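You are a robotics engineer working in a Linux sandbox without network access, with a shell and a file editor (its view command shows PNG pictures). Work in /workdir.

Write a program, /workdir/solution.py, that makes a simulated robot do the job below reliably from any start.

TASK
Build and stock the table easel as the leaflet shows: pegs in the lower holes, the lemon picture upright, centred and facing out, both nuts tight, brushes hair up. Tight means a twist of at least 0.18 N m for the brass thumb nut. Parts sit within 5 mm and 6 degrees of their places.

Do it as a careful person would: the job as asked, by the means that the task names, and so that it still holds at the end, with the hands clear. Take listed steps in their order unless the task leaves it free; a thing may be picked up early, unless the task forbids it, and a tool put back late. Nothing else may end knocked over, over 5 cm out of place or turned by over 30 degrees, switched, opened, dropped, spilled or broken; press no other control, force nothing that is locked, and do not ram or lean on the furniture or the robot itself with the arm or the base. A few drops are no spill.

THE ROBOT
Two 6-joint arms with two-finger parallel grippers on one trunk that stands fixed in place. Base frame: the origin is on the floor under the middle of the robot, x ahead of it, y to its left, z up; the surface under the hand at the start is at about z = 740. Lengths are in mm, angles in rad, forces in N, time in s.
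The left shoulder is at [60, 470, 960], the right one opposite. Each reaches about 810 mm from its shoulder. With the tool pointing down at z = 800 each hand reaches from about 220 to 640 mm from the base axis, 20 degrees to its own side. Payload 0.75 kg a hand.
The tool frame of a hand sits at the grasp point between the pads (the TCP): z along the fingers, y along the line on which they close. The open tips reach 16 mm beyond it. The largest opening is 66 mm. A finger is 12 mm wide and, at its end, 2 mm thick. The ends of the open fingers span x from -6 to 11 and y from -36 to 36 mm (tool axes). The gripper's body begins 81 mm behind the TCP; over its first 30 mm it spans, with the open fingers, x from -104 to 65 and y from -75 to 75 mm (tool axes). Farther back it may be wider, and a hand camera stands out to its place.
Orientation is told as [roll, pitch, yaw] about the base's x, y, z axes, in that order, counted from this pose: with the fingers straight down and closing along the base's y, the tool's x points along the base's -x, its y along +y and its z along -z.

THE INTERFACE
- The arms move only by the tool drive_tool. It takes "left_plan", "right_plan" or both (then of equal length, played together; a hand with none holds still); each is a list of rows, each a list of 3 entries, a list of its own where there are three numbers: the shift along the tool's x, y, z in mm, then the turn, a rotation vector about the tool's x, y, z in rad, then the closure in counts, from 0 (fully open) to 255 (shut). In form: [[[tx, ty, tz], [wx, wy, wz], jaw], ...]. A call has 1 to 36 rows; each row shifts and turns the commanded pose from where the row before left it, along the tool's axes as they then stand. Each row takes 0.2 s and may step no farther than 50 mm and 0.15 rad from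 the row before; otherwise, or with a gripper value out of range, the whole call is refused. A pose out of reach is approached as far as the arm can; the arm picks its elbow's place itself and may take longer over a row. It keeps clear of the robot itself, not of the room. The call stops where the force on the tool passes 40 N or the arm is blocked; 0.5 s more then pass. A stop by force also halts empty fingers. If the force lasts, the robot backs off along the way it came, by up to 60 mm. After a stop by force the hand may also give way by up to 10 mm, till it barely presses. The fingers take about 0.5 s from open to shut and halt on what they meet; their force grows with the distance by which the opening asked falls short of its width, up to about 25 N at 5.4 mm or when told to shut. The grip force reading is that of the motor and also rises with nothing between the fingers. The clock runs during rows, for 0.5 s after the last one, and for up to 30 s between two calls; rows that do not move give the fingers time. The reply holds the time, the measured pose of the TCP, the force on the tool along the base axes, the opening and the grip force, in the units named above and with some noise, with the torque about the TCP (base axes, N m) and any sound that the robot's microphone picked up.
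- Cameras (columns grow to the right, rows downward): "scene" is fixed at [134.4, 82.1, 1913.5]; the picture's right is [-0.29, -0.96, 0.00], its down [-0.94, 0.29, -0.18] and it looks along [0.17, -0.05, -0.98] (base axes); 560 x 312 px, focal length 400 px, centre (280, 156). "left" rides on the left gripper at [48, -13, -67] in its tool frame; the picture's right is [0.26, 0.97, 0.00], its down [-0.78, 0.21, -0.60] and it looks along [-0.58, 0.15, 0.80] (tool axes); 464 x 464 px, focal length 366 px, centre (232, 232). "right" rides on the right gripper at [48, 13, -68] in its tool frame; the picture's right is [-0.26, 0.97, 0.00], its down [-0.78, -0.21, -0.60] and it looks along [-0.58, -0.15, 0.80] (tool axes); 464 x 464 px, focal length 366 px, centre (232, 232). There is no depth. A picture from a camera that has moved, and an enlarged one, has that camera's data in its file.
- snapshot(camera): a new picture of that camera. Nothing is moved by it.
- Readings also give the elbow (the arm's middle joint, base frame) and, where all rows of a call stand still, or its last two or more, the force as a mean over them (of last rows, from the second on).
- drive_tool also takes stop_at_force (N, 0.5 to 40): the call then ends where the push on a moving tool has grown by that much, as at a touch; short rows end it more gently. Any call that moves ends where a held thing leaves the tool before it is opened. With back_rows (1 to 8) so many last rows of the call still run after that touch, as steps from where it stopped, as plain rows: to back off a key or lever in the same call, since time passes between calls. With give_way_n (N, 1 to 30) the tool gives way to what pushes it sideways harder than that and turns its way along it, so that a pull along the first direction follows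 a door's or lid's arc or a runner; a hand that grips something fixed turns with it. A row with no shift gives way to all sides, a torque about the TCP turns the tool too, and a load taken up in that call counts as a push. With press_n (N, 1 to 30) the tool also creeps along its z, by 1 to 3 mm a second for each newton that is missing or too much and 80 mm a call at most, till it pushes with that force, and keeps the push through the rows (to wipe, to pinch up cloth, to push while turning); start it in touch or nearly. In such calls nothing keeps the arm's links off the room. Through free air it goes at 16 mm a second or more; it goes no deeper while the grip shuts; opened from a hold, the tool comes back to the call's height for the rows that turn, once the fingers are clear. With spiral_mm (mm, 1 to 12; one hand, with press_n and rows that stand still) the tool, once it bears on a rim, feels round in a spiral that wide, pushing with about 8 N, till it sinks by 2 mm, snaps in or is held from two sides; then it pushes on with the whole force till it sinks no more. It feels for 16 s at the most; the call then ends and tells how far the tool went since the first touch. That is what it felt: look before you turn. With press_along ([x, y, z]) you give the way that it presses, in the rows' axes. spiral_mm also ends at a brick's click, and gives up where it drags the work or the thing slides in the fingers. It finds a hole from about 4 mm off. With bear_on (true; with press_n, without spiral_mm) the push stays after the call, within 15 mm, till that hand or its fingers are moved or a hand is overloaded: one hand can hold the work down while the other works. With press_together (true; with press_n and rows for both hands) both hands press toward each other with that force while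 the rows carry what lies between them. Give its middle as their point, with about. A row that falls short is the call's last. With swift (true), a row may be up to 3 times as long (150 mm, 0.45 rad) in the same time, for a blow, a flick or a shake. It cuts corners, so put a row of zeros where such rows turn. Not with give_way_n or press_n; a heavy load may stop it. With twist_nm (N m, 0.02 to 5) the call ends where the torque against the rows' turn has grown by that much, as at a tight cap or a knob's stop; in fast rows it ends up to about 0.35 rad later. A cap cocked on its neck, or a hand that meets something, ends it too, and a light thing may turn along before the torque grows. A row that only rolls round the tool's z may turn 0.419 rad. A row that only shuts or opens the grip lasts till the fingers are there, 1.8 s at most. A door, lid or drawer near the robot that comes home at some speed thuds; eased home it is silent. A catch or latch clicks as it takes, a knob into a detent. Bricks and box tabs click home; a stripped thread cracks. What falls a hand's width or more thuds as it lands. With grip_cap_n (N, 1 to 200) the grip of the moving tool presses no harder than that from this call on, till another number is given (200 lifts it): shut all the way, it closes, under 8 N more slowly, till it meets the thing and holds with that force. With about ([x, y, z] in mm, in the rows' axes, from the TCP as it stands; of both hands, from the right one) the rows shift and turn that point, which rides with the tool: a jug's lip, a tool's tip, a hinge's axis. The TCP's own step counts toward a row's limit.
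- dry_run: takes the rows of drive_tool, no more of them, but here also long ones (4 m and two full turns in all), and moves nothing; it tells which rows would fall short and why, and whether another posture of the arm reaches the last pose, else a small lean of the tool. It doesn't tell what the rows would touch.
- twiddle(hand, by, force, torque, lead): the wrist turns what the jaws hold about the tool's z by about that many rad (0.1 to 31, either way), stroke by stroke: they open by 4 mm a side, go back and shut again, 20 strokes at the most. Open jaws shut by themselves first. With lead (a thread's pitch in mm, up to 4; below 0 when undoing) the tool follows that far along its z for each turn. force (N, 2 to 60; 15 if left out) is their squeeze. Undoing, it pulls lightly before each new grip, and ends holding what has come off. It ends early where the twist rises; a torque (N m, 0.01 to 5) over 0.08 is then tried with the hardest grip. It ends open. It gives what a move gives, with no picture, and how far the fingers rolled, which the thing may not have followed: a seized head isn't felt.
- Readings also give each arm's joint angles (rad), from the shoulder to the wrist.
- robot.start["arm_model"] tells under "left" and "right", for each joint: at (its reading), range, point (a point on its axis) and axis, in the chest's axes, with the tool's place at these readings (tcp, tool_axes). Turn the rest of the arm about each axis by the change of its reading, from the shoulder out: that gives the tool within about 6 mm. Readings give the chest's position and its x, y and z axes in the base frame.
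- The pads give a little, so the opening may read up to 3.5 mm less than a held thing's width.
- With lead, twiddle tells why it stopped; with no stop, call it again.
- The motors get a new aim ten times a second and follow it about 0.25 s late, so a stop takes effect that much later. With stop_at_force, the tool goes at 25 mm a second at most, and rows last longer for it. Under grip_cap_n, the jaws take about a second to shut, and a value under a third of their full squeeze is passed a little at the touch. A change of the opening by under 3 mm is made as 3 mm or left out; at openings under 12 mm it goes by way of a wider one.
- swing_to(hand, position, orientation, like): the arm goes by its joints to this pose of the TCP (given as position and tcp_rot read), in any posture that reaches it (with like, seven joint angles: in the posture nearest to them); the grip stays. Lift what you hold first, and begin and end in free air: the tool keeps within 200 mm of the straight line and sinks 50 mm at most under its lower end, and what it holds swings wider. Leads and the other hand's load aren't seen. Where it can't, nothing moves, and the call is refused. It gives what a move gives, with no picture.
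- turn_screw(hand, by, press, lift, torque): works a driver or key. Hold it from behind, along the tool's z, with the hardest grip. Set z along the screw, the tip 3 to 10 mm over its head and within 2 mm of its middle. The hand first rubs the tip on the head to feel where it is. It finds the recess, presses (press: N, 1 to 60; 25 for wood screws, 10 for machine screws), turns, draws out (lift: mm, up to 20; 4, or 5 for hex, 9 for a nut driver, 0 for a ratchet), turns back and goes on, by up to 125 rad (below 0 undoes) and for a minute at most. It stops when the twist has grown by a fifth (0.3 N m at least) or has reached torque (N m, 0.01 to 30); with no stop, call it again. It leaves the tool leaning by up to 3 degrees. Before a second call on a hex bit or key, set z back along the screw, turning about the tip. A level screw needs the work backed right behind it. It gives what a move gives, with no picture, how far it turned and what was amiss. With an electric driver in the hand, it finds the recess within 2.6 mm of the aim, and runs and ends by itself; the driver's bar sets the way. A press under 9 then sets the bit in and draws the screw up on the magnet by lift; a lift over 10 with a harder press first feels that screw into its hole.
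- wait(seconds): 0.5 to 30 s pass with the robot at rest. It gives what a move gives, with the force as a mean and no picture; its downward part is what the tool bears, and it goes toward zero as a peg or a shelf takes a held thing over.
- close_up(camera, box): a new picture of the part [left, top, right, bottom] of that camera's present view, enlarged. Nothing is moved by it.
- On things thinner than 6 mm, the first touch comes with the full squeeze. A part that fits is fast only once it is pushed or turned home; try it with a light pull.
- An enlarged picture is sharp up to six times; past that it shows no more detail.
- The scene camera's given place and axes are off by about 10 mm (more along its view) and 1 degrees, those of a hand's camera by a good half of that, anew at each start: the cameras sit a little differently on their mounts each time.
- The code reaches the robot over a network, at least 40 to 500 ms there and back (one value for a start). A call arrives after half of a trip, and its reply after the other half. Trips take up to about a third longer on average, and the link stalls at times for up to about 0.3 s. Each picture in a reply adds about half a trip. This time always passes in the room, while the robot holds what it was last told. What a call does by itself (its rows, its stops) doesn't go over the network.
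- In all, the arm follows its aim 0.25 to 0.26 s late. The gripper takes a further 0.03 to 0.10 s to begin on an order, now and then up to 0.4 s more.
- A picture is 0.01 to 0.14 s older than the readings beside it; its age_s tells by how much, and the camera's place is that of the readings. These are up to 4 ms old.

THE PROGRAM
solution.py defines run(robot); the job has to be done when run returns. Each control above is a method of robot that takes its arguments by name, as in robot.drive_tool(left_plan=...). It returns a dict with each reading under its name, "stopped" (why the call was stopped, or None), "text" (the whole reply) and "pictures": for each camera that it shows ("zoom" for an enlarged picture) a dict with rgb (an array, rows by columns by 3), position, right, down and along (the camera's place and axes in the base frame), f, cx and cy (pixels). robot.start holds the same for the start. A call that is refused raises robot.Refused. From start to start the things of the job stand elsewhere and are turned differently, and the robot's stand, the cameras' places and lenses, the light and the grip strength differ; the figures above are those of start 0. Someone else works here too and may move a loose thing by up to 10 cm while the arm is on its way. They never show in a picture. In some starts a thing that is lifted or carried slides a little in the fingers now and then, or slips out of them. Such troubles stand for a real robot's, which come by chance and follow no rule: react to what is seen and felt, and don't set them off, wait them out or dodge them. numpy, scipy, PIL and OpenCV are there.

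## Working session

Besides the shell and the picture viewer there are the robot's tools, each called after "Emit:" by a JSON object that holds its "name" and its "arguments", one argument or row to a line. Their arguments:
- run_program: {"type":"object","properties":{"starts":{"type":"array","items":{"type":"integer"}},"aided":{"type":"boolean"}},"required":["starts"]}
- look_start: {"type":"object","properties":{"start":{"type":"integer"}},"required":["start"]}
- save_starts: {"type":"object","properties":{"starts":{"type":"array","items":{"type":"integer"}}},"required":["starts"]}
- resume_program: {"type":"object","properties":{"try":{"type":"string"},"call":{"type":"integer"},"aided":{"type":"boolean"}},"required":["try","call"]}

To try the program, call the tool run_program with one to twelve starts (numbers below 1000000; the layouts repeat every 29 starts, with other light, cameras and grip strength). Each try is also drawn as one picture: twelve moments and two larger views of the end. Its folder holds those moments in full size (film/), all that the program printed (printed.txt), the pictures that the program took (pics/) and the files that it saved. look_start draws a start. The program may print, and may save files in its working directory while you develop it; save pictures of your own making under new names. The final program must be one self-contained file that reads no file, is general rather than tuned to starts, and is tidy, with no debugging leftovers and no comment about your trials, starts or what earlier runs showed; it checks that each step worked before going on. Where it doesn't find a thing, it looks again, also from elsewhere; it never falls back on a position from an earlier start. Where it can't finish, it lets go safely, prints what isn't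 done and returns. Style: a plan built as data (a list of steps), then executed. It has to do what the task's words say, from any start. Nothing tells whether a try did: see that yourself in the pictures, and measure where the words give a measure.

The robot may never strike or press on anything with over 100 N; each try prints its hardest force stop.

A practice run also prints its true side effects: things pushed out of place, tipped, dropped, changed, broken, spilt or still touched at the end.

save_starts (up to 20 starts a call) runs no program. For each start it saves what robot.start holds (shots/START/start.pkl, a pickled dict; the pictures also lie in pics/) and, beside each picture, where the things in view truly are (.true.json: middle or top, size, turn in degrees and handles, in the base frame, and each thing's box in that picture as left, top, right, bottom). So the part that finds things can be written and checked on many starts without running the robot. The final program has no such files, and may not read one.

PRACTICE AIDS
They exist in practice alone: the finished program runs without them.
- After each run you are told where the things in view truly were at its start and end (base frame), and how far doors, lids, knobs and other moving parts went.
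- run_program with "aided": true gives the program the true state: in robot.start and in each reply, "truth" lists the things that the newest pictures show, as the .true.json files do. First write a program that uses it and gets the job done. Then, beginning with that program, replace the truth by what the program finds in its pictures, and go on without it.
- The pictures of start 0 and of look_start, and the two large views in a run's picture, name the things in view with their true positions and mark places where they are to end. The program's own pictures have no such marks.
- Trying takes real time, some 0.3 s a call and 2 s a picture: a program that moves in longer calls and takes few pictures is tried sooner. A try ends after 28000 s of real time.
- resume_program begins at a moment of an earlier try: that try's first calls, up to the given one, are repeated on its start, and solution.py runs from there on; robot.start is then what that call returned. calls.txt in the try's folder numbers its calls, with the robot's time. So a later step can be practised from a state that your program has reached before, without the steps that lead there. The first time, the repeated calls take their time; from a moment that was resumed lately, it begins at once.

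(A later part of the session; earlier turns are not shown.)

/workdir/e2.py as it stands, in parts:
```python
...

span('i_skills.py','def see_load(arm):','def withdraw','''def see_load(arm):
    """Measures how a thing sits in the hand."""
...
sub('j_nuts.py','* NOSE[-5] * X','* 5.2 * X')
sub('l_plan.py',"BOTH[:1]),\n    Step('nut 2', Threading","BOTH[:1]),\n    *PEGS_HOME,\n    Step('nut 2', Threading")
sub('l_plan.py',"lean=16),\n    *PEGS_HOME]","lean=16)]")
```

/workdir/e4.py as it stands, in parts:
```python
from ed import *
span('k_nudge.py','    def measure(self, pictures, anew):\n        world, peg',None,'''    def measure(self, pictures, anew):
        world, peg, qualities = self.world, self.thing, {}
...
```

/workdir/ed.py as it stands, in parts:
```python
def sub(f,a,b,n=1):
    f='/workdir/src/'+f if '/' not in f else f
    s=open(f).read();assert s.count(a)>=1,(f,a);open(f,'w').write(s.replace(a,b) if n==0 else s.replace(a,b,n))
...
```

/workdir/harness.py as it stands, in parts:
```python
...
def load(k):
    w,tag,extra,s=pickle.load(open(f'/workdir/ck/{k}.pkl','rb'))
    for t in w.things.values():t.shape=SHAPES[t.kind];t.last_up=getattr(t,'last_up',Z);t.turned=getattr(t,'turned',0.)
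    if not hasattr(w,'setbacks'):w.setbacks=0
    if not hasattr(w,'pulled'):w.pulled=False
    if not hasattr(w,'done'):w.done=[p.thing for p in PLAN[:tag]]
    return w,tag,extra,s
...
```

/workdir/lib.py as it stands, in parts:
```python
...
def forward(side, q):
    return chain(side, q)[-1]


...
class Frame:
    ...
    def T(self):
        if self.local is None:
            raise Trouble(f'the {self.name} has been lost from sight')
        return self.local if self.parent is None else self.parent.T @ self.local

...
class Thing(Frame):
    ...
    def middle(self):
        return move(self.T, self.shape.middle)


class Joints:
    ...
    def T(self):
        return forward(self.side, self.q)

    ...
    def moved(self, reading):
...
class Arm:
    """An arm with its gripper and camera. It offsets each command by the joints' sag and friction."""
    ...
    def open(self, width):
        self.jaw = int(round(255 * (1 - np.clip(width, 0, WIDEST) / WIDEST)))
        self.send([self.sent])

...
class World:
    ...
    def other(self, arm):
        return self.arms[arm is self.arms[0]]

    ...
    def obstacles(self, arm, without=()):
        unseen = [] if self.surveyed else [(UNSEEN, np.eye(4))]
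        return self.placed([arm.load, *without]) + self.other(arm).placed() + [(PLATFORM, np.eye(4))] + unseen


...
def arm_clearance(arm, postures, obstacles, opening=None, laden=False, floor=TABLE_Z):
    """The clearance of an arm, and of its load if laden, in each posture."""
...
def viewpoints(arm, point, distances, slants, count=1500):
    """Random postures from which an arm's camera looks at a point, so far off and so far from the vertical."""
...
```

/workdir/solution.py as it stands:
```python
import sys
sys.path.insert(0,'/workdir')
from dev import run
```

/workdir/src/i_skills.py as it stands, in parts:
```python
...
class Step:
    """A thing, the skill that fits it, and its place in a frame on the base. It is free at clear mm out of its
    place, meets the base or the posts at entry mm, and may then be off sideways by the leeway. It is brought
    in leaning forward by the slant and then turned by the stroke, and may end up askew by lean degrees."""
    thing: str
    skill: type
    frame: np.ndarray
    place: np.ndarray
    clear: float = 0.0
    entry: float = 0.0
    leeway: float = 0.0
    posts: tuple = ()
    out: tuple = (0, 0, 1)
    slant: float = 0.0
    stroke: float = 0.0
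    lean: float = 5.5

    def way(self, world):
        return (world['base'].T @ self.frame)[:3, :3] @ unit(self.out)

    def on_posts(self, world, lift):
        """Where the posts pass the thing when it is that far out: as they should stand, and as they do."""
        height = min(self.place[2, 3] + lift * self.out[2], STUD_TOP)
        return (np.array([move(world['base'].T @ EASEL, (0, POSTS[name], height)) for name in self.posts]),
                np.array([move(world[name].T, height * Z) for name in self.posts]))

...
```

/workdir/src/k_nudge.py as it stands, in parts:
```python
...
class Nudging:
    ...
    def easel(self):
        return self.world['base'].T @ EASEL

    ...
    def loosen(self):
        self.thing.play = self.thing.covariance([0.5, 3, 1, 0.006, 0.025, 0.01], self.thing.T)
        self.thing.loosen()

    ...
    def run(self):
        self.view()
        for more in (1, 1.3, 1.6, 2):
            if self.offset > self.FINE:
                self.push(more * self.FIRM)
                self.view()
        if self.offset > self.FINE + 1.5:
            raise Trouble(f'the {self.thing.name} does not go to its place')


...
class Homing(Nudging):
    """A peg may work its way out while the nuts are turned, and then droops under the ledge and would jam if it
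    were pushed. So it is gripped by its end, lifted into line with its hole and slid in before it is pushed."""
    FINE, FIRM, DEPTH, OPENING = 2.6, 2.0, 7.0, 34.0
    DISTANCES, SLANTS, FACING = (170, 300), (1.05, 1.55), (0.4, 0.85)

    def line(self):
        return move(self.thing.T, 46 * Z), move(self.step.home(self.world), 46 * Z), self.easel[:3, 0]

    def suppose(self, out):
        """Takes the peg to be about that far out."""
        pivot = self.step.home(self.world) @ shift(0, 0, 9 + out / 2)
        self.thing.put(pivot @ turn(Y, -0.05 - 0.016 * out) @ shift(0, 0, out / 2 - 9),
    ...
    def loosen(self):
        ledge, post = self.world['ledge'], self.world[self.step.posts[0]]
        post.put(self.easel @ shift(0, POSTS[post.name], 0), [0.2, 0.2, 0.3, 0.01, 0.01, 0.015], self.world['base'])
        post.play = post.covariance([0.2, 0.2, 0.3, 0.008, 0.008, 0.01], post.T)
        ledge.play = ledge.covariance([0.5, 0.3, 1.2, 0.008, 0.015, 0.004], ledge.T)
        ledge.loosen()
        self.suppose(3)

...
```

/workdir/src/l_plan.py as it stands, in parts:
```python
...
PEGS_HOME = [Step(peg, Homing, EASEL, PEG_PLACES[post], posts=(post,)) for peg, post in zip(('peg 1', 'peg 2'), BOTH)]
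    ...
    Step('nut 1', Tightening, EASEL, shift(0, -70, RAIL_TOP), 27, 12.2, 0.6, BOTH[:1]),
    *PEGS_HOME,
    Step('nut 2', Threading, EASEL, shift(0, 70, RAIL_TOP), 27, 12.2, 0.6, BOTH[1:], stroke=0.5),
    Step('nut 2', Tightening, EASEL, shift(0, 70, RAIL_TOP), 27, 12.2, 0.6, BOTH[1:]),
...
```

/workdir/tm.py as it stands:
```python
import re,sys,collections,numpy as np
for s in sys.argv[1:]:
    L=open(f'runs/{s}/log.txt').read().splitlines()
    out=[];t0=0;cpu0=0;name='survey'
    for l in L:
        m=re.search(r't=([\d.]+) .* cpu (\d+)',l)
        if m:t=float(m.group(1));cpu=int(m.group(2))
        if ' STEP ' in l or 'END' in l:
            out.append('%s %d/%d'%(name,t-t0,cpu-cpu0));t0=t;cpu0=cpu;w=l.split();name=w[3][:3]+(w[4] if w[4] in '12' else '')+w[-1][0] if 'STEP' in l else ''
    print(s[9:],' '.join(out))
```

View /workdir/v/a.png

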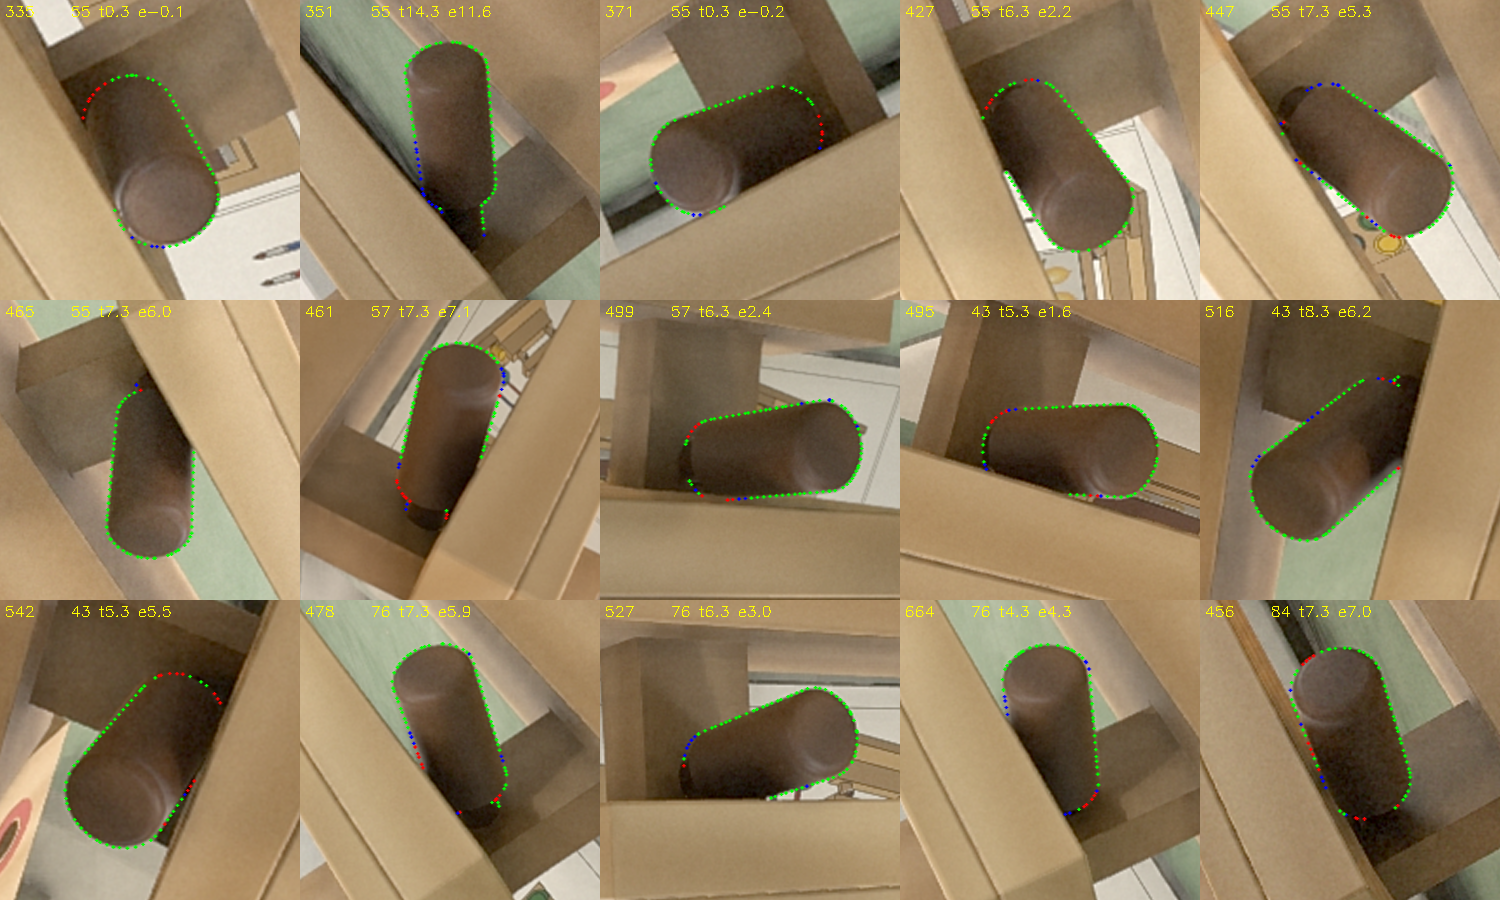

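```bash
cd /workdir; ls runs/043_start84 | grep -v "^ov_\|^rec"; head -c 900 runs/043_start84/calls.txt; echo; tail -n 3 runs/043_start84/calls.txt | cut -c1-400; ls runs/043_start84/pics | wc -l; ls runs/043_start84/pics | sed -n '100,106p'; cat runs/043_start84/pics/$(ls runs/043_start84/pics | grep -v true | grep json | sed -n 50p); echo; python3 tm.py 043_start84 043_start72 043_start86 043_start78 043_start57 043_start43; for s in 47 49 51 55 57 43 76 78 80 84 86 72; do tail -1 runs/043_start$s/log.txt; done; tail -n 12 runs/043_start84/log.txt | cut -c1-150
```

```text
calls.txt
film
film.png
log.txt
ov
pics
printed.txt
solution.py
1 0.9 s swing_to
2 1.8 s swing_to
3 5.0 s drive_tool
4 8.1 s drive_tool
5 8.4 s snapshot
6 11.3 s drive_tool
7 11.6 s snapshot
8 15.1 s drive_tool
9 15.3 s snapshot
10 19.0 s drive_tool
11 19.2 s snapshot
12 29.8 s drive_tool
13 30.1 s snapshot
14 37.9 s drive_tool
15 38.2 s snapshot
16 46.0 s drive_tool
17 46.2 s snapshot
18 53.5 s drive_tool
19 57.3 s drive_tool
20 57.6 s snapshot
21 61.6 s drive_tool
22 61.8 s snapshot
23 64.8 s drive_tool
24 65.0 s snapshot
25 70.1 s drive_tool
26 70.3 s snapshot
27 75.8 s drive_tool
28 76.1 s snapshot
29 83.2 s drive_tool
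30 84.8 s drive_tool
31 85.0 s snapshot
32 91.7 s drive_tool
33 92.0 s snapshot
34 97.0 s drive_tool
35 97.3 s snapshot
36 101.5 s drive_tool
37 101.7 s snapshot
38 104.4 s wait
39 121.0 s wait
40 124.7 s drive_tool
41 126.0 s drive_tool
42 129.5 s drive_tool
43 129.8 s snapshot
44 132.3 s drive_tool
45 132.6 s snapshot
46 134.9 s 
653 1322.2 s close_up
654 1324.5 s wait
655 1329.2 s drive_tool
480
136_left.png
145_right.json
145_right.png
146_zoom.json
146_zoom.png
147_left.json
147_left.png
{"position": [503.3, 215.8, 884.9], "right": [-0.1419, 0.9324, -0.3326], "down": [-0.3048, 0.2786, 0.9108], "along": [0.9418, 0.2306, 0.2446], "f": 366.0, "cx": 232.0, "cy": 232.0, "age_s": 0.085}
84 survey 121/55 upr1F 77/5 upr2F 199/11 peg1F 70/5 peg2F 79/5 ledF 191/26 peg2H 88/5 peg1H 85/6 peg2H 101/7 peg1H 75/5 peg2H 77/5 peg1H 82/6 peg2H 69/5 peg1H 6/1
72 survey 201/84 upr1F 84/6 upr2F 117/5 raiF 93/8 nut1T 129/17 nut1T 0/0
86 survey 316/107 upr1F 121/8 upr2F 74/5 raiF 210/19 nut1T 89/5 nut1T 0/0
78 survey 171/79 upr1F 97/6 upr2F 192/10 raiF 92/6 nut1T 111/6 nut1T 0/0
57 survey 243/98 upr1F 60/5 upr2F 64/3 peg1F 74/6 peg2F 106/5 ledF 178/19 peg1H 80/6 peg2H 69/5 peg1H 79/6 peg2H 41/4 peg1H 134/8 peg2H 0/0
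43 survey 301/102 upr1F 124/7 upr2F 98/5 peg1F 90/7 peg2F 72/5 ledF 135/18 peg1H 73/7 peg2H 81/5 peg1H 37/3 peg2H 79/8 peg1H 0/0
c533 p181 END wall 2259 cpu 135
c524 p168 END wall 2260 cpu 102
c517 p242 END wall 1798 cpu 170
c649 p276 END wall 2165 cpu 197
c675 p252 END wall 2251 cpu 202
c656 p271 END wall 2252 cpu 211
c666 p223 END wall 2252 cpu 144
c503 p168 END wall 2259 cpu 113
c573 p197 END wall 2256 cpu 141
c655 p237 END wall 2171 cpu 147
c530 p173 END wall 2252 cpu 150
c455 p153 END wall 2252 cpu 127
c646 p235 PULL got 5.54 (2.60 -1.70 -0.80)
c649 p235 CHECKPOINT 12 t=1317.6 1317.6_1.01_-0.89 rows 3552 wall 2156 cpu 146 mb 283
c649 p235 STEP peg 1 Homing
c650 p235 views 30 (1.27 1.31 1.32 1.33)
c653 p237     outs [0.53 0.71 0.52 0.29 0.22 0.10]
c653 p237     jolt peg 1 [0.55 0.56 0.57]
c653 p237   nudge sees True [0.84 0.78 0.92 0.65] -0.07 (1.62 1.63 0.41 6.90 -4.79 -0.36)
c653 p237      true [[[562.00 80.00 816.00] 99.00]] est (563.93 78.78 814.91) ledge [[[573.00 150.00 832.00] -91.00]] base [[[565.00 100.00 767.00] -9
c653 p237 truth [[[562.00 80.00 816.00] 99.00]] [[[565.00 100.00 767.00] -90.00]]
c654 p237 CHECKPOINT 13 t=1324.5 1324.5_0.96_-0.89 rows 3562 wall 2167 cpu 147 mb 283
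c654 p237 FINISHED
c655 p237 END wall 2171 cpu 147
```

```bash
cd /workdir; for s in 78 84; do echo "== $s"; awk '/STEP upright 2/{f=1} /STEP (peg 1|rail)/{exit} f' runs/043_start$s/log.txt | grep -v "views\|jolt" | sed 's/\.00//g; s/ p[0-9]* */ /' | cut -c1-140 | head -42; done
```

```text
== 78
c113 STEP upright 2 Fitting
c113 take upright 2 left 1.39 lean 0 open 50 pad (3.45 -0.03 129.99) along (-0.98 0 -0.17) fitted
c117 hover True 0.94 (0.12 0.07 -0.04 0 -0 -0)
c119 near True 0.93 (0.06 0.07 -0.07 0 0 -0)
c120 at (-0.22 -0.12 0.11 0 0 0)
c121 shut 20.70 22 (-0.18 -0.44 0.11 0 0 -0)
c123 held True 0.86 20.70 (-0.62 -0.22 0.07 -0.65 -0.17 -0.09)
c124 CHECKPOINT 1 t=288.1 288.1_0.24_-0.92 rows 694 wall 617 cpu 85 mb 287
c131 watch lift 43.5 miss 1.93 (-1.35 1.38 0 0.02 0.41 0.01) [0.82 0.86] +++
c134 align 3 35.22 0.41
c136 watch lift 34.5 miss 0.24 (-0.14 -0.20 0 0.09 -0.02 -0.07) [0.93 0.68] ++
c137 push 27 30.12 (1.18 4.56 0.17 6.66 -0.91 -1.87)
c138 align 1 33.86 0.71
c140 watch lift 34.4 miss 1.23 (-0.90 0.84 0 0.07 0.37 0.15) [0.88 0.72] ++
c142 align 2 34.97 0.63
c143 push 27 31.10 (-0.21 5.16 2.46 1.39 -2.58 3.28)
c144 align 1 35.22 0.72
c148 watch lift 34.5 miss 1.02 (-1.01 -0.17 0 -0.10 0.60 0.08) [0.85 0.81] +++
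c149 align 1 33.69 0.86
c150 push 27 30.88 (0.42 5.99 -0.46 7.43 -2.53 1.78)
c151 align 1 35.31 0.28
c153 watch lift 35.1 miss 0.70 (-0.53 -0.46 0 0.07 0.22 -0.18) [0.88 0.74] ++
c154 push 27 30.84 (1.65 5.91 0.40 7.65 -0.39 0.34)
c155 align 1 36.13 0.87
c157 watch lift 36.6 miss 1.50 (-1.15 -0.97 0 -0 0.32 -0.15) [0.91 0.75] ++
c158 align 1 34.75 0.70
c159 push 27 33.08 (1.56 7.73 1.63 12.35 -3.51 -5.54)
c163 align 4 34.65 0.31
c167 watch lift 34.3 miss 1.15 (-1.13 -0.21 0 0.10 0.09 -0.20) [0.88 0.73] +++
c168 align 1 33.76 0.53
c169 push 27 31.75 (1.28 7.14 -1.36 13.20 -3.30 -7.51)
c170 TROUBLE the upright 2 does not go in 
c176 watch lift 46.1 miss 2.11 (-1.54 -1.43 0 -0.32 0.83 -0.19) [0.79 0.84] +++
c177 align 1 35.89 0.74
c179 watch lift 36.1 miss 0.94 (0.75 0.56 0 -0.29 -0.16 0.26) [0.75 0.74] ++
c180 align 1 35.06 0.63
c181 push 27 30.67 (-0.26 5.10 0.32 6.36 -2.69 0.60)
c184 align 3 34.88 0.74
c186 watch lift 34.9 miss 1.38 (-1.37 -0.13 0 0.07 0.26 -0.16) [0.74 0.74] ++
c187 align 1 35.19 0.56
c188 push 27 29.63 (0.03 6.88 -1.05 1.81 3.27 3.33)
c189 align 1 34.58 0.64
== 84
c83 STEP upright 2 Fitting
c83 take upright 2 left 0.96 lean 0 open 50 pad (2.82 -0.03 109.98) along (-0.98 0 -0.17) fitted
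c87 hover True 0.87 (0.23 0.08 -0.08 0 -0 0)
c89 near True 0.97 (-0.66 -0.35 -0.14 -0 0 -0)
c91 at (-0.30 0.13 0.27 0 0 -0.01)
c92 shut 21.10 22 (-1.07 -0.09 0.27 0 -0 -0.01)
c94 held True 0.77 21.10 (0.84 -1.06 -3.50 -1.89 -0.91 -0.35)
c95 CHECKPOINT 1 t=222.1 222.1_0.13_-0.89 rows 512 wall 476 cpu 60 mb 283
c102 watch lift 44.8 miss 2.20 (-0.02 2.20 0 -0.07 1.01 -0.17) [0.80 0.80] +++
c104 align 2 34.60 0.48
c106 watch lift 34.0 miss 0.54 (-0.15 0.51 0 -0.05 -0.04 -0.35) [0.80 0.64] ++
c107 push 27 32 (0.90 6.62 5.30 3.44 7.31 2.61)
c109 align 2 36.35 0.78
c111 watch lift 36.1 miss 1.74 (0.95 1.46 0 -0.19 -0.07 -0.12) [0.71 0.60] ++
c113 align 2 33.09 0.32
c114 push 27 31.58 (2.65 8.30 -0.23 5.38 4.31 -2.82)
c116 align 2 35.21 0.08
c120 watch lift 35.9 miss 1.15 (0.58 -0.99 0 -0.20 -0.42 0.24) [0.78 0.71] +++
c123 align 3 34.96 0.79
c124 push 27 29.77 (2.13 4.74 1.03 -4.31 0.61 3.85)
c125 align 1 35.27 0.52
c127 watch lift 34.5 miss 2.01 (-1.01 -1.74 0 0.08 0.17 -0.38) [0.83 0.61] ++
c131 align 4 35.46 0.97
c132 push 27 30.77 (-0.22 5.60 0.84 1.19 -0.51 7.49)
c133 align 1 34.68 0.59
c135 watch lift 34.7 miss 1.30 (-0.01 1.30 0 0.43 0.22 0.30) [0.79 0.61] ++
c136 align 1 34.67 0.26
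c137 push 27 32.20 (0.85 6.55 1.65 6.18 -1.46 -1.05)
c139 align 2 36.13 0.58
c143 watch lift 35.6 miss 0.59 (0.41 0.43 0 0.15 0.24 0.31) [0.82 0.76] +++
c144 push 27 31.12 (1.47 4.42 -0.46 14.76 -2.33 -1.90)
c145 TROUBLE the upright 2 does not go in 
c150 watch lift 46.7 miss 2.44 (-0.79 -2.31 0 -0.11 0.09 -0.78) [0.76 0.72] +++
c152 align 2 35.08 0.35
c154 watch lift 35.5 miss 0.23 (0.20 0.11 0 -0.14 -0.03 -0.22) [0.79 0.65] ++
c155 push 27 30.32 (1.43 4.90 2.04 -0.92 1.74 4.93)
c156 align 1 33.61 0.64
c158 watch lift 34.1 miss 1.83 (-1.81 0.29 0 -0.01 0.71 0.25) [0.74 0.75] ++
c159 align 1 35.26 0.52
c160 push 27 32.34 (-1.11 5.64 4.20 1.01 -2.61 7.28)
c161 align 1 34.51 0.66
c165 watch lift 34.6 miss 0.56 (0.45 0.33 0 0.05 -0 -0.15) [0.78 0.78] +++
```

```bash
cd /workdir; sed -n '330,349p' runs/043_start72/calls.txt | tr '\n' ';'; echo; sed -n '403,427p' runs/043_start72/calls.txt | tr '\n' ';'; echo; for s in 47 43 45 39 57; do echo -n "$s: "; grep CHECKPOINT runs/042_start$s/log.txt | awk '{split($5,a,"=");if($4!=p)printf "%s:%d/%d ",$4,a[2],$10;p=$4}'; echo; done; cat src/g_find.py | sed -n '/^def viewpoints/,$p'
```

```text
330 831.4 s drive_tool;331 838.1 s drive_tool;332 838.5 s snapshot;333 840.4 s drive_tool;334 847.4 s drive_tool;335 848.7 s drive_tool;336 855.6 s drive_tool;337 856.1 s snapshot;338 857.9 s drive_tool;339 864.9 s drive_tool;340 866.2 s drive_tool;341 873.0 s drive_tool;342 873.4 s snapshot;343 875.2 s drive_tool;344 882.2 s drive_tool;345 883.5 s drive_tool;346 890.2 s drive_tool;347 890.7 s snapshot;348 892.5 s drive_tool;349 899.5 s drive_tool;
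403 1085.7 s drive_tool;404 1092.6 s drive_tool;405 1093.1 s snapshot;406 1094.9 s drive_tool;407 1098.7 s drive_tool;408 1103.0 s drive_tool;409 1107.4 s drive_tool;410 1111.1 s drive_tool;411 1112.4 s drive_tool;412 1119.5 s drive_tool;413 1119.9 s snapshot;414 1121.7 s drive_tool;415 1125.5 s drive_tool;416 1129.8 s drive_tool;417 1134.2 s drive_tool;418 1137.8 s drive_tool;419 1139.1 s drive_tool;420 1146.1 s drive_tool;421 1146.5 s snapshot;422 1148.4 s drive_tool;423 1152.2 s drive_tool;424 1156.5 s drive_tool;425 1160.7 s drive_tool;426 1164.4 s drive_tool;427 1165.8 s drive_tool;
47: 1:303/743 2:371/881 3:453/1055 4:585/1310 5:722/1644 6:820/1856 7:834/1877 8:954/2154 9:1018/2311 10:1083/2455 11:1505/3444 12:1573/3599 13:1990/4625 14:2007/4649 15:2029/4677 16:2033/4683 17:2099/4792 18:2186/4959 19:2259/5126 20:2407/5417 21:2470/5549 22:2499/5597 23:2513/5617 
43: 1:337/801 2:426/999 3:564/1275 4:676/1498 5:838/1928 6:937/2149 7:969/2197 8:1032/2360 9:1176/2634 10:1305/2853 11:1785/4070 12:1856/4232 13:2296/5287 14:2302/5299 15:2314/5316 16:2318/5325 17:2403/5508 18:2469/5656 19:2562/5919 
45: 1:398/1048 2:540/1329 3:650/1540 4:737/1728 5:838/2003 6:947/2222 7:988/2277 8:1072/2478 9:1198/2703 10:1263/2817 11:1720/3996 12:1832/4222 13:2230/5152 14:2237/5163 15:2356/5355 16:2364/5366 17:2423/5504 18:2487/5652 19:2552/5813 20:2636/5980 
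39: 1:306/758 2:382/928 3:885/1913 4:1022/2190 5:1188/2561 6:1276/2691 7:1290/2704 8:1436/3020 9:1701/3584 10:1773/3747 11:2286/4871 12:2422/5129 
57: 1:287/726 2:345/852 3:432/1044 4:768/1707 5:921/2096 6:1000/2263 7:1010/2277 8:1118/2518 9:1263/2762 10:1342/2919 11:1985/4455 12:2064/4587 13:2562/5768 
def viewpoints(arm, point, distances, slants, count=1500):
    """Random postures from which an arm's camera looks at a point, so far off and so far from the vertical."""
    random = arm.world.random
    slant, bearing = random.uniform(*slants, count), random.uniform(-np.pi, np.pi, count)
    C = hinge(2, bearing) @ hinge(1, np.pi - slant) @ hinge(2, random.uniform(-np.pi, np.pi, count))
    C[:, :3, 3] = point - (C[:, :3, 2] - 0.1 * C[:, :3, 1]) * random.uniform(*distances, (count, 1))
    postures = inverse(arm.side, C @ inv(arm.camera.local))
    return postures[slack(postures) > 0.12]


def reach_any(arm, postures, margin=25.0):
    """Takes an arm to the first of some postures that is clear and can be got to."""
    obstacles, tries = arm.world.obstacles(arm), 0
    for q in postures[:60]:
        if tries < 3 and arm_clearance(arm, q[None], obstacles, laden=True)[0] >= margin:
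            try:
                legs = route(arm, q)
            except Trouble:
                tries += 1
                continue
            drive(arm, legs)
            return True
    return False


def scan_from(arm, point, distances=(380, 520), slants=(0, 0.8)):
    postures = viewpoints(arm, np.r_[point[:2], TABLE_Z + 20], distances, slants)
    postures[:4] = postures[np.argsort(np.abs(postures[:4] - arm.q).max(1))]
    return scan(arm) if reach_any(arm, postures) else {}


def nearer_arm(world, point):
    arm = world.arms[int(point[1] < 0)]
    park(world.other(arm))
    return arm


def sweep(world, wanted, around):
    """Looks at the table from many places, outward from a point, until the wanted things are found."""
    for spacing in (190, 150, 120):
        spots = np.array([(x, y) for x in np.arange(330, 780, spacing) for y in np.arange(-700, 800, spacing)], float)
        spots = np.vstack([around[:2], spots + world.random.uniform(-25, 25, spots.shape)])
        for spot in spots[np.argsort(norm(spots - around[:2]))]:
            if all(thing.found for thing in wanted):
                return
            if not world['base'].found or ((spot > world.table[0] + 30) & (spot < world.table[1] - 30)).all():
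                scan_from(nearer_arm(world, spot), spot)
        for thing in wanted:
            thing.handled |= not thing.found and thing.kind not in ('base', 'leaflet', 'holder', 'rack')
    missing = [thing.name for thing in wanted if not thing.found]
    if missing:
        raise Trouble('not found: ' + ', '.join(missing))


def find_again(world, thing):
    """Looks for a lost thing, and then makes sure from close by how it lies."""
    for _ in range(3):
        if not thing.found:
            sweep(world, [thing], thing.last_seen)
            for _ in range(2):
                if thing.found:
                    scan_from(nearer_arm(world, thing.middle), thing.middle, (240, 360), (0.3, 0.9))


def survey(world):
    """Finds the base, learns each arm's errors from views of it, and finds everything else."""
    base = world['base']
    for arm in world.arms:
        arm.anchor()
    sweep(world, [base], np.array([500.0, 60.0]))
    for arm in world.arms:
        park(world.other(arm))
        for _ in range(14):
            if arm.views < 6:
                scan_from(arm, base.middle + (0, 20 * arm.side * arm.views, 0), (330, 480), (0, 1))
        if arm.views < 4:
            raise Trouble(f'the {arm.name} camera does not see the base')
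    for arm in world.arms[::-1]:
        for spot in ((-80, 380), (120, 380), (-120, 150)):
            if not all(thing.found for thing in world.things.values()):
                park(world.other(arm))
                scan_from(arm, base.T[:2, 3] + np.multiply(spot, (1, arm.side)))
    sweep(world, list(world.things.values()), base.middle)
    world.surveyed, base.play = True, base.covariance(flat_doubt(6, 0.03), base.T)
```

```bash
cd /workdir; cp -r src src_bak7; diff src_bak6/j_nuts.py src/j_nuts.py | grep -v "^>" | head -40; ls -la --time-style=full-iso runs/043_start84/{solution.py,film.png,log.txt} runs/043_start72/{solution.py,film.png,log.txt} runs/042_start57/{solution.py,film.png,log.txt}; cat src/a_geometry.py | head -30
```

```text
7c7
< RAIL_THICKNESS = 13.3
---
56c56,57
<     """A nut is run down its stud in strokes, until the hardest grip slips on it."""
---
86c87
<     def watch(self):
---
90c91
<             nut.put(over_hole, share * doubt(0.6, 0.008), rail)
---
108a110,162
140a195,197
-rw-r--r-- 1 agent agent 1338771 1970-01-01 00:00:00.000000000 +0000 runs/042_start57/film.png
-rw-r--r-- 1 agent agent   40004 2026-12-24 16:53:42.882965813 +0000 runs/042_start57/log.txt
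-rw-r--r-- 1 agent agent      61 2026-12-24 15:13:36.998034992 +0000 runs/042_start57/solution.py
-rw-r--r-- 1 agent agent 1216362 1970-01-01 00:00:00.000000000 +0000 runs/043_start72/film.png
-rw-r--r-- 1 agent agent   21257 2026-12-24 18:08:37.634928855 +0000 runs/043_start72/log.txt
-rw-r--r-- 1 agent agent      61 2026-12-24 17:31:04.469806944 +0000 runs/043_start72/solution.py
-rw-r--r-- 1 agent agent 1349205 1970-01-01 00:00:00.000000000 +0000 runs/043_start84/film.png
-rw-r--r-- 1 agent agent   34378 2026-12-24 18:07:52.486856426 +0000 runs/043_start84/log.txt
-rw-r--r-- 1 agent agent      61 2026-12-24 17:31:40.181360636 +0000 runs/043_start84/solution.py
"""Builds and stocks the table easel with two arms.

Every thing has a solid model. One Kalman filter holds the poses of the things and of the cameras together
with the errors of the joints, and is fed by fitting the models' edges to pictures. Grasps and paths are
chosen against these models, and the steps of PLAN are then carried out and checked one after the other.
Lengths are in mm, angles in rad; poses are 4 x 4 matrices.
"""
import copy
import itertools
from dataclasses import dataclass, replace

import cv2
import numpy as np
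from scipy.ndimage import gaussian_filter1d
from scipy.sparse.csgraph import dijkstra
from scipy.spatial import ConvexHull
from scipy.spatial.transform import Rotation

# ---------------------------------------------------------------- poses

X, Y, Z = np.eye(3)
DOWN = np.diag([-1.0, 1.0, -1.0])
TABLE_Z = 740.0


class Trouble(Exception):
    """A step did not go as it should."""


class Stopped(Trouble):
```

```bash
cd /workdir; cp src_bak6/j_nuts.py src/j_nuts.py; cat > e5.py <<'EOF'
from ed import *
sub('k_nudge.py','''        for more in (1, 1.3, 1.6, 2):
            if self.offset > self.FINE:
''','''        for pushes, more in enumerate((1, 1.3, 1.6, 2)):
            if self.offset > self.FINE or pushes + self.world.setbacks < self.step.pushes:
''')
sub('k_nudge.py','(170, 300), (1.05, 1.55), (0.4, 0.85)','(170, 300), (1.05, 1.55), (0.3, 0.75)')
sub('i_skills.py','''    in leaning forward by the slant and then turned by the stroke, and may end up askew by lean degrees."""''',
'''    in leaning forward by the slant and then turned by the stroke, and may end up askew by lean degrees. A nudge
    is given as many pushes as are named even where the thing looks to be in its place."""''')
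sub('i_skills.py','''    lean: float = 5.5
''','''    lean: float = 5.5
    pushes: int = 0
''')
sub('l_plan.py','''    *PEGS_HOME,
    Step('canvas', Centring''','''    *[replace(step, pushes=1) for step in PEGS_HOME],
    Step('canvas', Centring''')
EOF
cat ed.py; python3 e5.py; python3 build.py; cat > t_view.py <<'EOF'
import re
from rp import *
lib.note=lambda *a:None
for f in sorted(glob.glob('runs/042_start*/log.txt')):
    ls=[l.split() for l in open(f) if 'CHECKPOINT 1' in l and 11<=int(l.split()[3])<=14]
    if not ls:continue
    w=load(ls[-1][5])[0];r=[]
    for s in PEGS_HOME:
        h=Homing(w,s);h.loosen()
        for F in((0.4,0.85),h.FACING):
          for side in (1,-1):
            arm=w.arms[int(side*h.thing.middle[1]<0)];w.other(arm).joints.moved(Arm.PARKED)
            p=viewpoints(arm,h.thing.middle,h.DISTANCES,h.SLANTS,12000)
            fa=(forward(arm.side,p)@arm.camera.local)[:,:3,2]@h.easel[:3,0];p=p[(fa>F[0])&(fa<F[1])][:200]
            r.append(int((arm_clearance(arm,p,w.obstacles(arm))>20).sum()) if len(p) else 0)
    print(f,w['base'].T[:2,3].round(),r)
EOF
time OMP_NUM_THREADS=1 python3 t_view.py
```

```text
def sub(f,a,b,n=1):
    f='/workdir/src/'+f if '/' not in f else f
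    s=open(f).read();assert s.count(a)>=1,(f,a);open(f,'w').write(s.replace(a,b) if n==0 else s.replace(a,b,n))
def span(f,a,b,new):
    f='/workdir/src/'+f if '/' not in f else f
    s=open(f).read();i=s.index(a);j=s.index(b,i+1) if b else len(s);open(f,'w').write(s[:i]+new+s[j:])
runs/042_start35/log.txt [561. 153.] [115, 105, 108, 102, 145, 35, 145, 30]
runs/042_start39/log.txt [518. 156.] [116, 128, 103, 119, 162, 69, 137, 50]
runs/042_start43/log.txt [516. 145.] [112, 116, 88, 115, 147, 59, 158, 61]
runs/042_start44/log.txt [589.  58.] [95, 127, 89, 123, 150, 85, 147, 72]
runs/042_start45/log.txt [482. 205.] [113, 93, 101, 98, 134, 31, 136, 25]
runs/042_start47/log.txt [460. 146.] [112, 107, 106, 114, 145, 92, 152, 90]
runs/042_start49/log.txt [514. 154.] [105, 102, 86, 103, 136, 74, 139, 60]
runs/042_start51/log.txt [514. 203.] [110, 102, 115, 107, 150, 12, 156, 20]
runs/042_start53/log.txt [515.   1.] [120, 88, 116, 68, 129, 88, 137, 90]
runs/042_start55/log.txt [561.  99.] [108, 115, 91, 121, 132, 78, 152, 67]
runs/042_start57/log.txt [515.  -3.] [132, 80, 114, 70, 123, 95, 147, 99]
real	0m5.397s
user	0m4.905s
sys	0m0.423s
```

```bash
cd /workdir; sed -n '1,/^def viewpoints/p' src/g_find.py
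```

```text
# ---------------------------------------------------------------- finding things

TABLE_HUES = np.array([-0.1, 0.21])
COMPASS = np.array([np.cos(np.arange(16) * np.pi / 8), np.sin(np.arange(16) * np.pi / 8)])
LEAST_IN_SIGHT = {'base': 0.5, 'leaflet': 0.3, 'canvas': 0.6, 'rack': 0.6}
CONVINCING = {'ledge': 0.72, 'upright': 0.77, 'rail': 0.72, 'clamp': 0.72, 'canvas': 0.62}
STANDS = {'canvas': 'holder', 'red brush': 'rack', 'blue brush': 'rack'}


def likeness(picture):
    """How much each pixel looks like each colour, taking the table's green as the measure."""
    rgb = cv2.GaussianBlur(picture.rgb, (0, 0), 0.7)
    tones, glare = tone(rgb), np.clip((rgb.max(-1) - np.float32(215)) / 30, 0, 1)[..., None]
    few, table = tones[::4, ::4].reshape(-1, 3), np.r_[2.8, TABLE_HUES]
    for width in (0.12, 0.08, 0.05):
        green = few[(norm(few[:, 1:] - table[1:]) < width) & (few[:, 0] > 2.3)]
        table = np.median(green, 0) if len(green) > 60 else table
    apart = []
    for mean, spread in zip(TONES, TONE_SPREADS):
        off = (tones - np.float32(table) - mean) / spread
        paled = np.where(off * np.sign(mean) * (-1, 1, 1) < 0, 1 - 0.6 * glare, 1) if mean[0] >= 0 else 1
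        apart.append(np.square(off * paled).sum(-1))
    like = 1 / (1 + np.square(np.stack(apart, -1) / 7))
    like[..., :1] *= 1 - glare
    like[..., 1:] *= 1 - like[..., :1]
    return like


class Sight:
    """A picture sorted into colours, with the depth and paint of the known things that it shows."""

    def __init__(self, world, picture):
        self.world, self.picture, self.like = world, picture, likeness(picture)

    def widen_table(self):
        """Takes the green that shows into the table's known extent."""
        v, u = np.nonzero(cv2.erode(self.like[..., 0], np.ones((9, 9)))[::4, ::4] > 0.5)
        C = self.picture.camera.T
        rays = self.picture.rays(4.0 * np.c_[u, v]) @ C[:3, :3].T
        rays = rays[rays[:, 2] < -0.45]
        if len(rays) > 300:
            low, high = np.percentile(C[:2, 3] + rays[:, :2] * (TABLE_Z - C[2, 3]) / rays[:, 2:], (0.5, 99.5), axis=0)
            self.world.table = np.array([np.minimum(low, self.world.table[0]), np.maximum(high, self.world.table[1])])

    def leave_out(self, thing):
        with_it = [other for other in self.world.things.values() if other is thing or other.parent is thing]
        self.C, self.others = self.picture.camera.T, self.world.backdrop(with_it)
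        grid = np.moveaxis(np.mgrid[:self.picture.size[1] + 1:3, :self.picture.size[0] + 1:3][::-1], 0, -1)
        self.rays = self.picture.rays(grid.reshape(-1, 2)) @ self.C[:3, :3].T
        depth, self.paint = (a.reshape(grid.shape[:2]) for a in cast(self.C[:3, 3], self.rays, self.others)[:2])
        self.depth = np.where(self.paint > 0, depth, 1e6)
        return self

    def colours(self, pixels, distance, paints):
        """At some pixels: the likeness to some paints, to what is known to be there, and whether that hides them."""
        u, v = np.moveaxis(np.clip(np.rint(pixels), 0, self.picture.size - 1).astype(int), -1, 0)
        known, depth = self.paint[(v + 1) // 3, (u + 1) // 3], self.depth[(v + 1) // 3, (u + 1) // 3]
        hidden = ~self.picture.holds(pixels) | (depth < distance - 3) | (known == paints)
        return self.like[v, u, paints], np.maximum(self.like[v, u, 0], self.like[v, u, known]), hidden

    def shows(self, shape, T):
        """The shares of a placed shape that are in sight, and that are in sight and look like the bare table."""
        seen = move(inv(self.C) @ T, shape.middle + 0.9 * (shape.skin(shape.radius / 5) - shape.middle))
        pixels = self.picture.pixels(seen)
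        hidden = self.colours(pixels, norm(seen), -1)[2]
        return (~hidden).mean(), (~hidden * self.colours(pixels, norm(seen), 0)[0]).mean()

    def seeds(self, colour, height):
        """Where things of a colour, with their middles at that height, may be."""
        like = np.zeros(self.paint.shape)
        some = cv2.dilate(self.like[..., PAINTS[colour]], np.ones((5, 5)))[::3, ::3]
        like[:some.shape[0], :some.shape[1]] = some
        rays = self.rays[((like > 0.3) & (self.paint != PAINTS[colour])).ravel() & (self.rays[:, 2] < -0.15)]
        return (self.C[:3, 3] + rays * (height - self.C[2, 3]) / rays[:, 2:])[:, :2]


class Template:
    """A shape that rests on the table, or some way above it. A place of it is an x, a y and a heading."""

    def __init__(self, shape, up, lift=0.0):
        T = swing(up, Z) @ shift(-shape.middle)
        self.shape, self.rest = shape, shift(0, 0, TABLE_Z + lift - shape.bottom(T)) @ T
        self.middle, self.round = move(self.rest, shape.middle), not shape.symmetry and abs(up[2]) > 0.9
        self.lift = lift
        solids = [solid for solid in shape.solids if solid.colour != 'table']
        skins = [solid.middle + 0.85 * (solid.skin(shape.radius / 12) - solid.middle) for solid in solids]
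        paints = np.repeat([PAINTS[solid.colour] for solid in solids], [len(skin) for skin in skins])
        paints[::2][paints[::2] == PAINTS['white']] = PAINTS['print']
        some = np.random.default_rng(0).permutation(len(paints))[:60]
        self.inside, self.paints = move(self.rest, np.vstack(skins)[some]), paints[some]
        directions = np.vstack([DRAWS[:40, :3], box(*[(-1, 1)] * 3)])
        self.corners = move(self.rest, shape.points[np.unique((shape.points @ directions.T).argmax(0))])

    def pose(self, place):
        return shift(place[0], place[1], 0) @ turn(Z, place[2]) @ self.rest

    def scores(self, sight, places):
        """How well, from 0 to 1, its colours show within its silhouette at each place and not around it."""
        views = hinge(2, places[:, 2])
        views[:, :2, 3] = places[:, :2]
        views = inv(sight.C) @ views
        inside, corners = (points @ views[:, :3, :3].transpose(0, 2, 1) + views[:, None, :3, 3]
                           for points in (self.inside, self.corners))
        like, _, hidden = sight.colours(sight.picture.pixels(inside), norm(inside), self.paints)
        filled = np.where(hidden, 0.3, like).mean(1) * np.clip(3 * (~hidden).mean(1), 0, 1)
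        distance, corners = norm(corners).min(1)[:, None], sight.picture.pixels(corners)
        margin = 1.5 + (2.5 + self.shape.radius / 60) * sight.picture.focal / distance[..., None]
        rim = np.take_along_axis(corners, (corners @ COMPASS).argmax(1)[..., None], 1) + margin * COMPASS.T
        sides = np.roll(rim, -1, 1) - rim
        rim = np.concatenate([rim + share * sides for share in (0.15, 0.5, 0.85)], 1)
        like, usual, hidden = sight.colours(rim, distance, PAINTS[self.shape.colour])
        clear = np.where(hidden, 0.6, np.maximum(usual, 0.6 * (1 - like)))
        worst = clear.reshape(len(places), 3, -1).mean(1).min(1)
        return filled * np.average(clear, 1, np.tile(np.sqrt(norm(sides)), 3)) * (0.4 + 0.6 * np.minimum(worst / 0.6, 1))

    def refine(self, sight, places):
        """The best place near each of some places, and its score."""
        length = np.ptp(self.corners[:, :2], axis=0).max()
        for width in (1, 0.7, 0.5, 0.3, 0.2, 0.1):
            jitter = sight.world.random.normal(0, width, (len(places), 70, 3)) * (3 + length / 16, 3 + length / 16, 0.12)
            jitter[:, 0] = 0
            tried = places[:, None] + jitter * (1, 1, not self.round)
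            scores = self.scores(sight, tried.reshape(-1, 3)).reshape(len(places), -1)
            places = tried[range(len(places)), scores.argmax(1)]
        return places, scores.max(1)

    def guesses(self, sight, seeds):
        """The best few places, well apart, near some seeds; with their scores."""
        if not len(seeds):
            return []
        random, draws = sight.world.random, min(len(seeds) * (6 if self.round else 120), 9000)
        places = np.c_[random.choice(seeds, draws) + random.normal(0, 2, (draws, 2)), random.uniform(-np.pi, np.pi, draws)]
        places, scores = self.refine(sight, places[self.apart(places, self.scores(sight, places), 14)])
        return [(scores[k], self, places[k]) for k in self.apart(places, scores, 4)]

    def apart(self, places, scores, count):
        kept, left = [], scores.copy()
        while len(kept) < count and left.max() >= 0:
            kept.append(left.argmax())
            left[norm(places[:, :2] - places[kept[-1], :2]) < min(np.ptp(self.corners, axis=0).min() + 8, 40)] = -1
        return kept


def templates(thing):
    """The ways that a thing may rest: as things are laid out or, once it has been handled, on any side."""
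    shape = CANVAS_IN_HOLDER if thing.kind == 'canvas' and not thing.handled else thing.shape
    ways = [Template(shape, X if thing.kind == 'upright' else Z, 4 * thing.kind.endswith('brush'))]
    if thing.handled:
        ups = [Z, X, -Z, Y, -X, -Y][:2 if thing.kind == 'rail' else {0: 3, 2: 4, 1: 6}[shape.symmetry]]
        ups = [shape.settled(up) for up in ups if np.ptp(shape.points @ up) < 60]
        lifts = (0, PLATE_Z) if shape.radius < 40 else (0,)
        return ways * (thing.kind == 'canvas' or thing.kind.endswith('brush')) + [
            Template(shape, up, lift) for up in ups for lift in lifts]
    return ways + [Template(shape, X)] * (thing.kind == 'peg')


def vacant(world, thing, places, lift):
    """Whether a thing may stand at each of some places: on the table or the base, and not within another thing."""
    points = np.c_[places[:, :2], np.full(len(places), TABLE_Z + lift + 5)]
    free = ((places[:, :2] > world.table[0] + (10, -15)) & (places[:, :2] < world.table[1] + 15)).all(1)
    if lift == PLATE_Z:
        free &= SHAPES['base'].solids[0].distance(move(inv(world['base'].T), points - 12 * Z)) < 0
    for shape, T in world.placed([thing]):
        if shape is not SHAPES.get(STANDS.get(thing.kind)):
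            free &= np.min([solid.distance(move(inv(T), points)) for solid in shape.solids], 0) > 3
    return free


def narrow_doubt(shape, T):
    """How far off a pose may be that was found by colours alone."""
    A, size = adjoint(shift(shape.middle)), shape.high - shape.low
    up, loose = np.abs(T[2, :3]), 2.5 if shape.colour == 'white' else 1
    return A @ np.diag(np.square(np.r_[3 + (1 - up) * (size / 22 + loose), 0.02 + 0.02 * loose * up])) @ A.T


def examine(sight, thing, template, place):
    """The way round, if there is a clear one, in which a guess fits the picture's edges."""
    ways, places = [], np.array([place, place + (0, 0, np.pi)][:1 if template.round else 2])
    if thing.kind in ('canvas', 'leaflet') and not thing.handled:
        places = places[np.cos(places[:, 2]) > 0]
    for place, score in zip(*template.refine(sight, places)):
        T = template.pose(place)
        if score < 0.2 or sight.shows(thing.shape, T)[0] < LEAST_IN_SIGHT.get(thing.kind, 0.8):
            continue
        found = fit(sight.picture, sight.C, template.shape, T, sight.others, narrow_doubt(thing.shape, T))
        if found and found.count >= 30 and found.quality * score ** 0.5 > 0.38:
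            turned_by = Rotation.from_matrix((found.T @ inv(template.rest))[:3, :3]).as_euler('xyz')[2]
            ways.append((found.quality, score, template, [*move(found.T, template.shape.middle)[:2], turned_by]))
    ways.sort(key=lambda way: -way[0])
    undecided = len(ways) > 1 and thing.kind not in ('rail', 'rack') and ways[0][0] < ways[1][0] + 0.08
    return [way for way in ways[:1] if way[0] > CONVINCING.get(thing.kind, 0.55) and not undecided]


def find(sight, thing):
    """Looks in a picture for a thing on the table, by its colours and then by its edges."""
    world, guesses = sight.world, []
    sight.leave_out(thing)
    for template in templates(thing):
        seeds = sight.seeds(thing.shape.colour, template.middle[2])
        guesses += template.guesses(sight, seeds[vacant(world, thing, seeds, template.lift)])
    verdicts = [verdict for score, template, place in sorted(guesses, key=lambda guess: -guess[0])[:4 + 4 * thing.handled]
                if score > 0.2 and vacant(world, thing, place[None], template.lift)[0]
                for verdict in examine(sight, thing, template, place)]
    if not verdicts:
        return False
    merits = [quality * score ** 0.5 * (1.1 if template.rest[2, :3] @ thing.last_up > 0.9 else 1)
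              for quality, score, template, _ in verdicts]
    *_, template, place = verdicts[np.argmax(merits)]
    T, tilt = template.pose(place), 0.03 if thing.handled or thing.kind in STANDS else 0.003
    if thing.found and template.shape is thing.shape:
        T = min(T @ symmetries(thing.shape, 72), key=lambda alike: norm(gap(alike, thing.T)[3:]))
    thing.put(T, [40, 40, 2 if thing.handled else 0.2, tilt, tilt, 0.003 if template.round else 0.1],
              pivot=shift(*place[:2], TABLE_Z + template.lift))
    thing.play = None
    if template.shape is CANVAS_IN_HOLDER:
        world['holder'].put(T @ shift(0, 0, -HOLDER_FLOOR), flat_doubt(1.5, 0.01), thing)
    found = world.measure(sight.picture, thing, narrow_doubt(thing.shape, T) / 9)
    if not found or found.quality < SEEN:
        thing.lose()
    return thing.found


def scan(arm):
    """Takes a picture, measures what is known, and looks for what has been moved or not yet been found."""
    world, picture = arm.world, arm.world.shoot(arm.camera)
    sight = Sight(world, picture)
    sight.widen_table()
    seen = {thing: seen[0] for thing, seen in world.study([picture], world.things.values()).items()}
    arm.views += bool(seen.get(world['base']))
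    for thing in world.things.values() if arm.views >= 3 else [world['base']]:
        if thing.kind == 'holder' or thing.found and (thing.parent or seen.get(thing, None) is None):
            continue
        if thing.found:
            if seen[thing] and thing.quality > CONVINCING.get(thing.kind, 0):
                continue
            in_sight, bare = sight.leave_out(thing).shows(thing.shape, thing.T)
            note('  missed', thing.name, thing.quality, in_sight, bare) if in_sight > .5 else 0  # note
            if in_sight < 0.5 or bare < 0.12 and (in_sight < 0.8 or not thing.shape.symmetry):
                continue
        if find(sight, thing):
            seen[thing] = True
            note('  found', thing.name, thing.middle)
        elif thing.found and bare > 0.5 * in_sight:
            thing.lose()
    return seen


def viewpoints(arm, point, distances, slants, count=1500):
```

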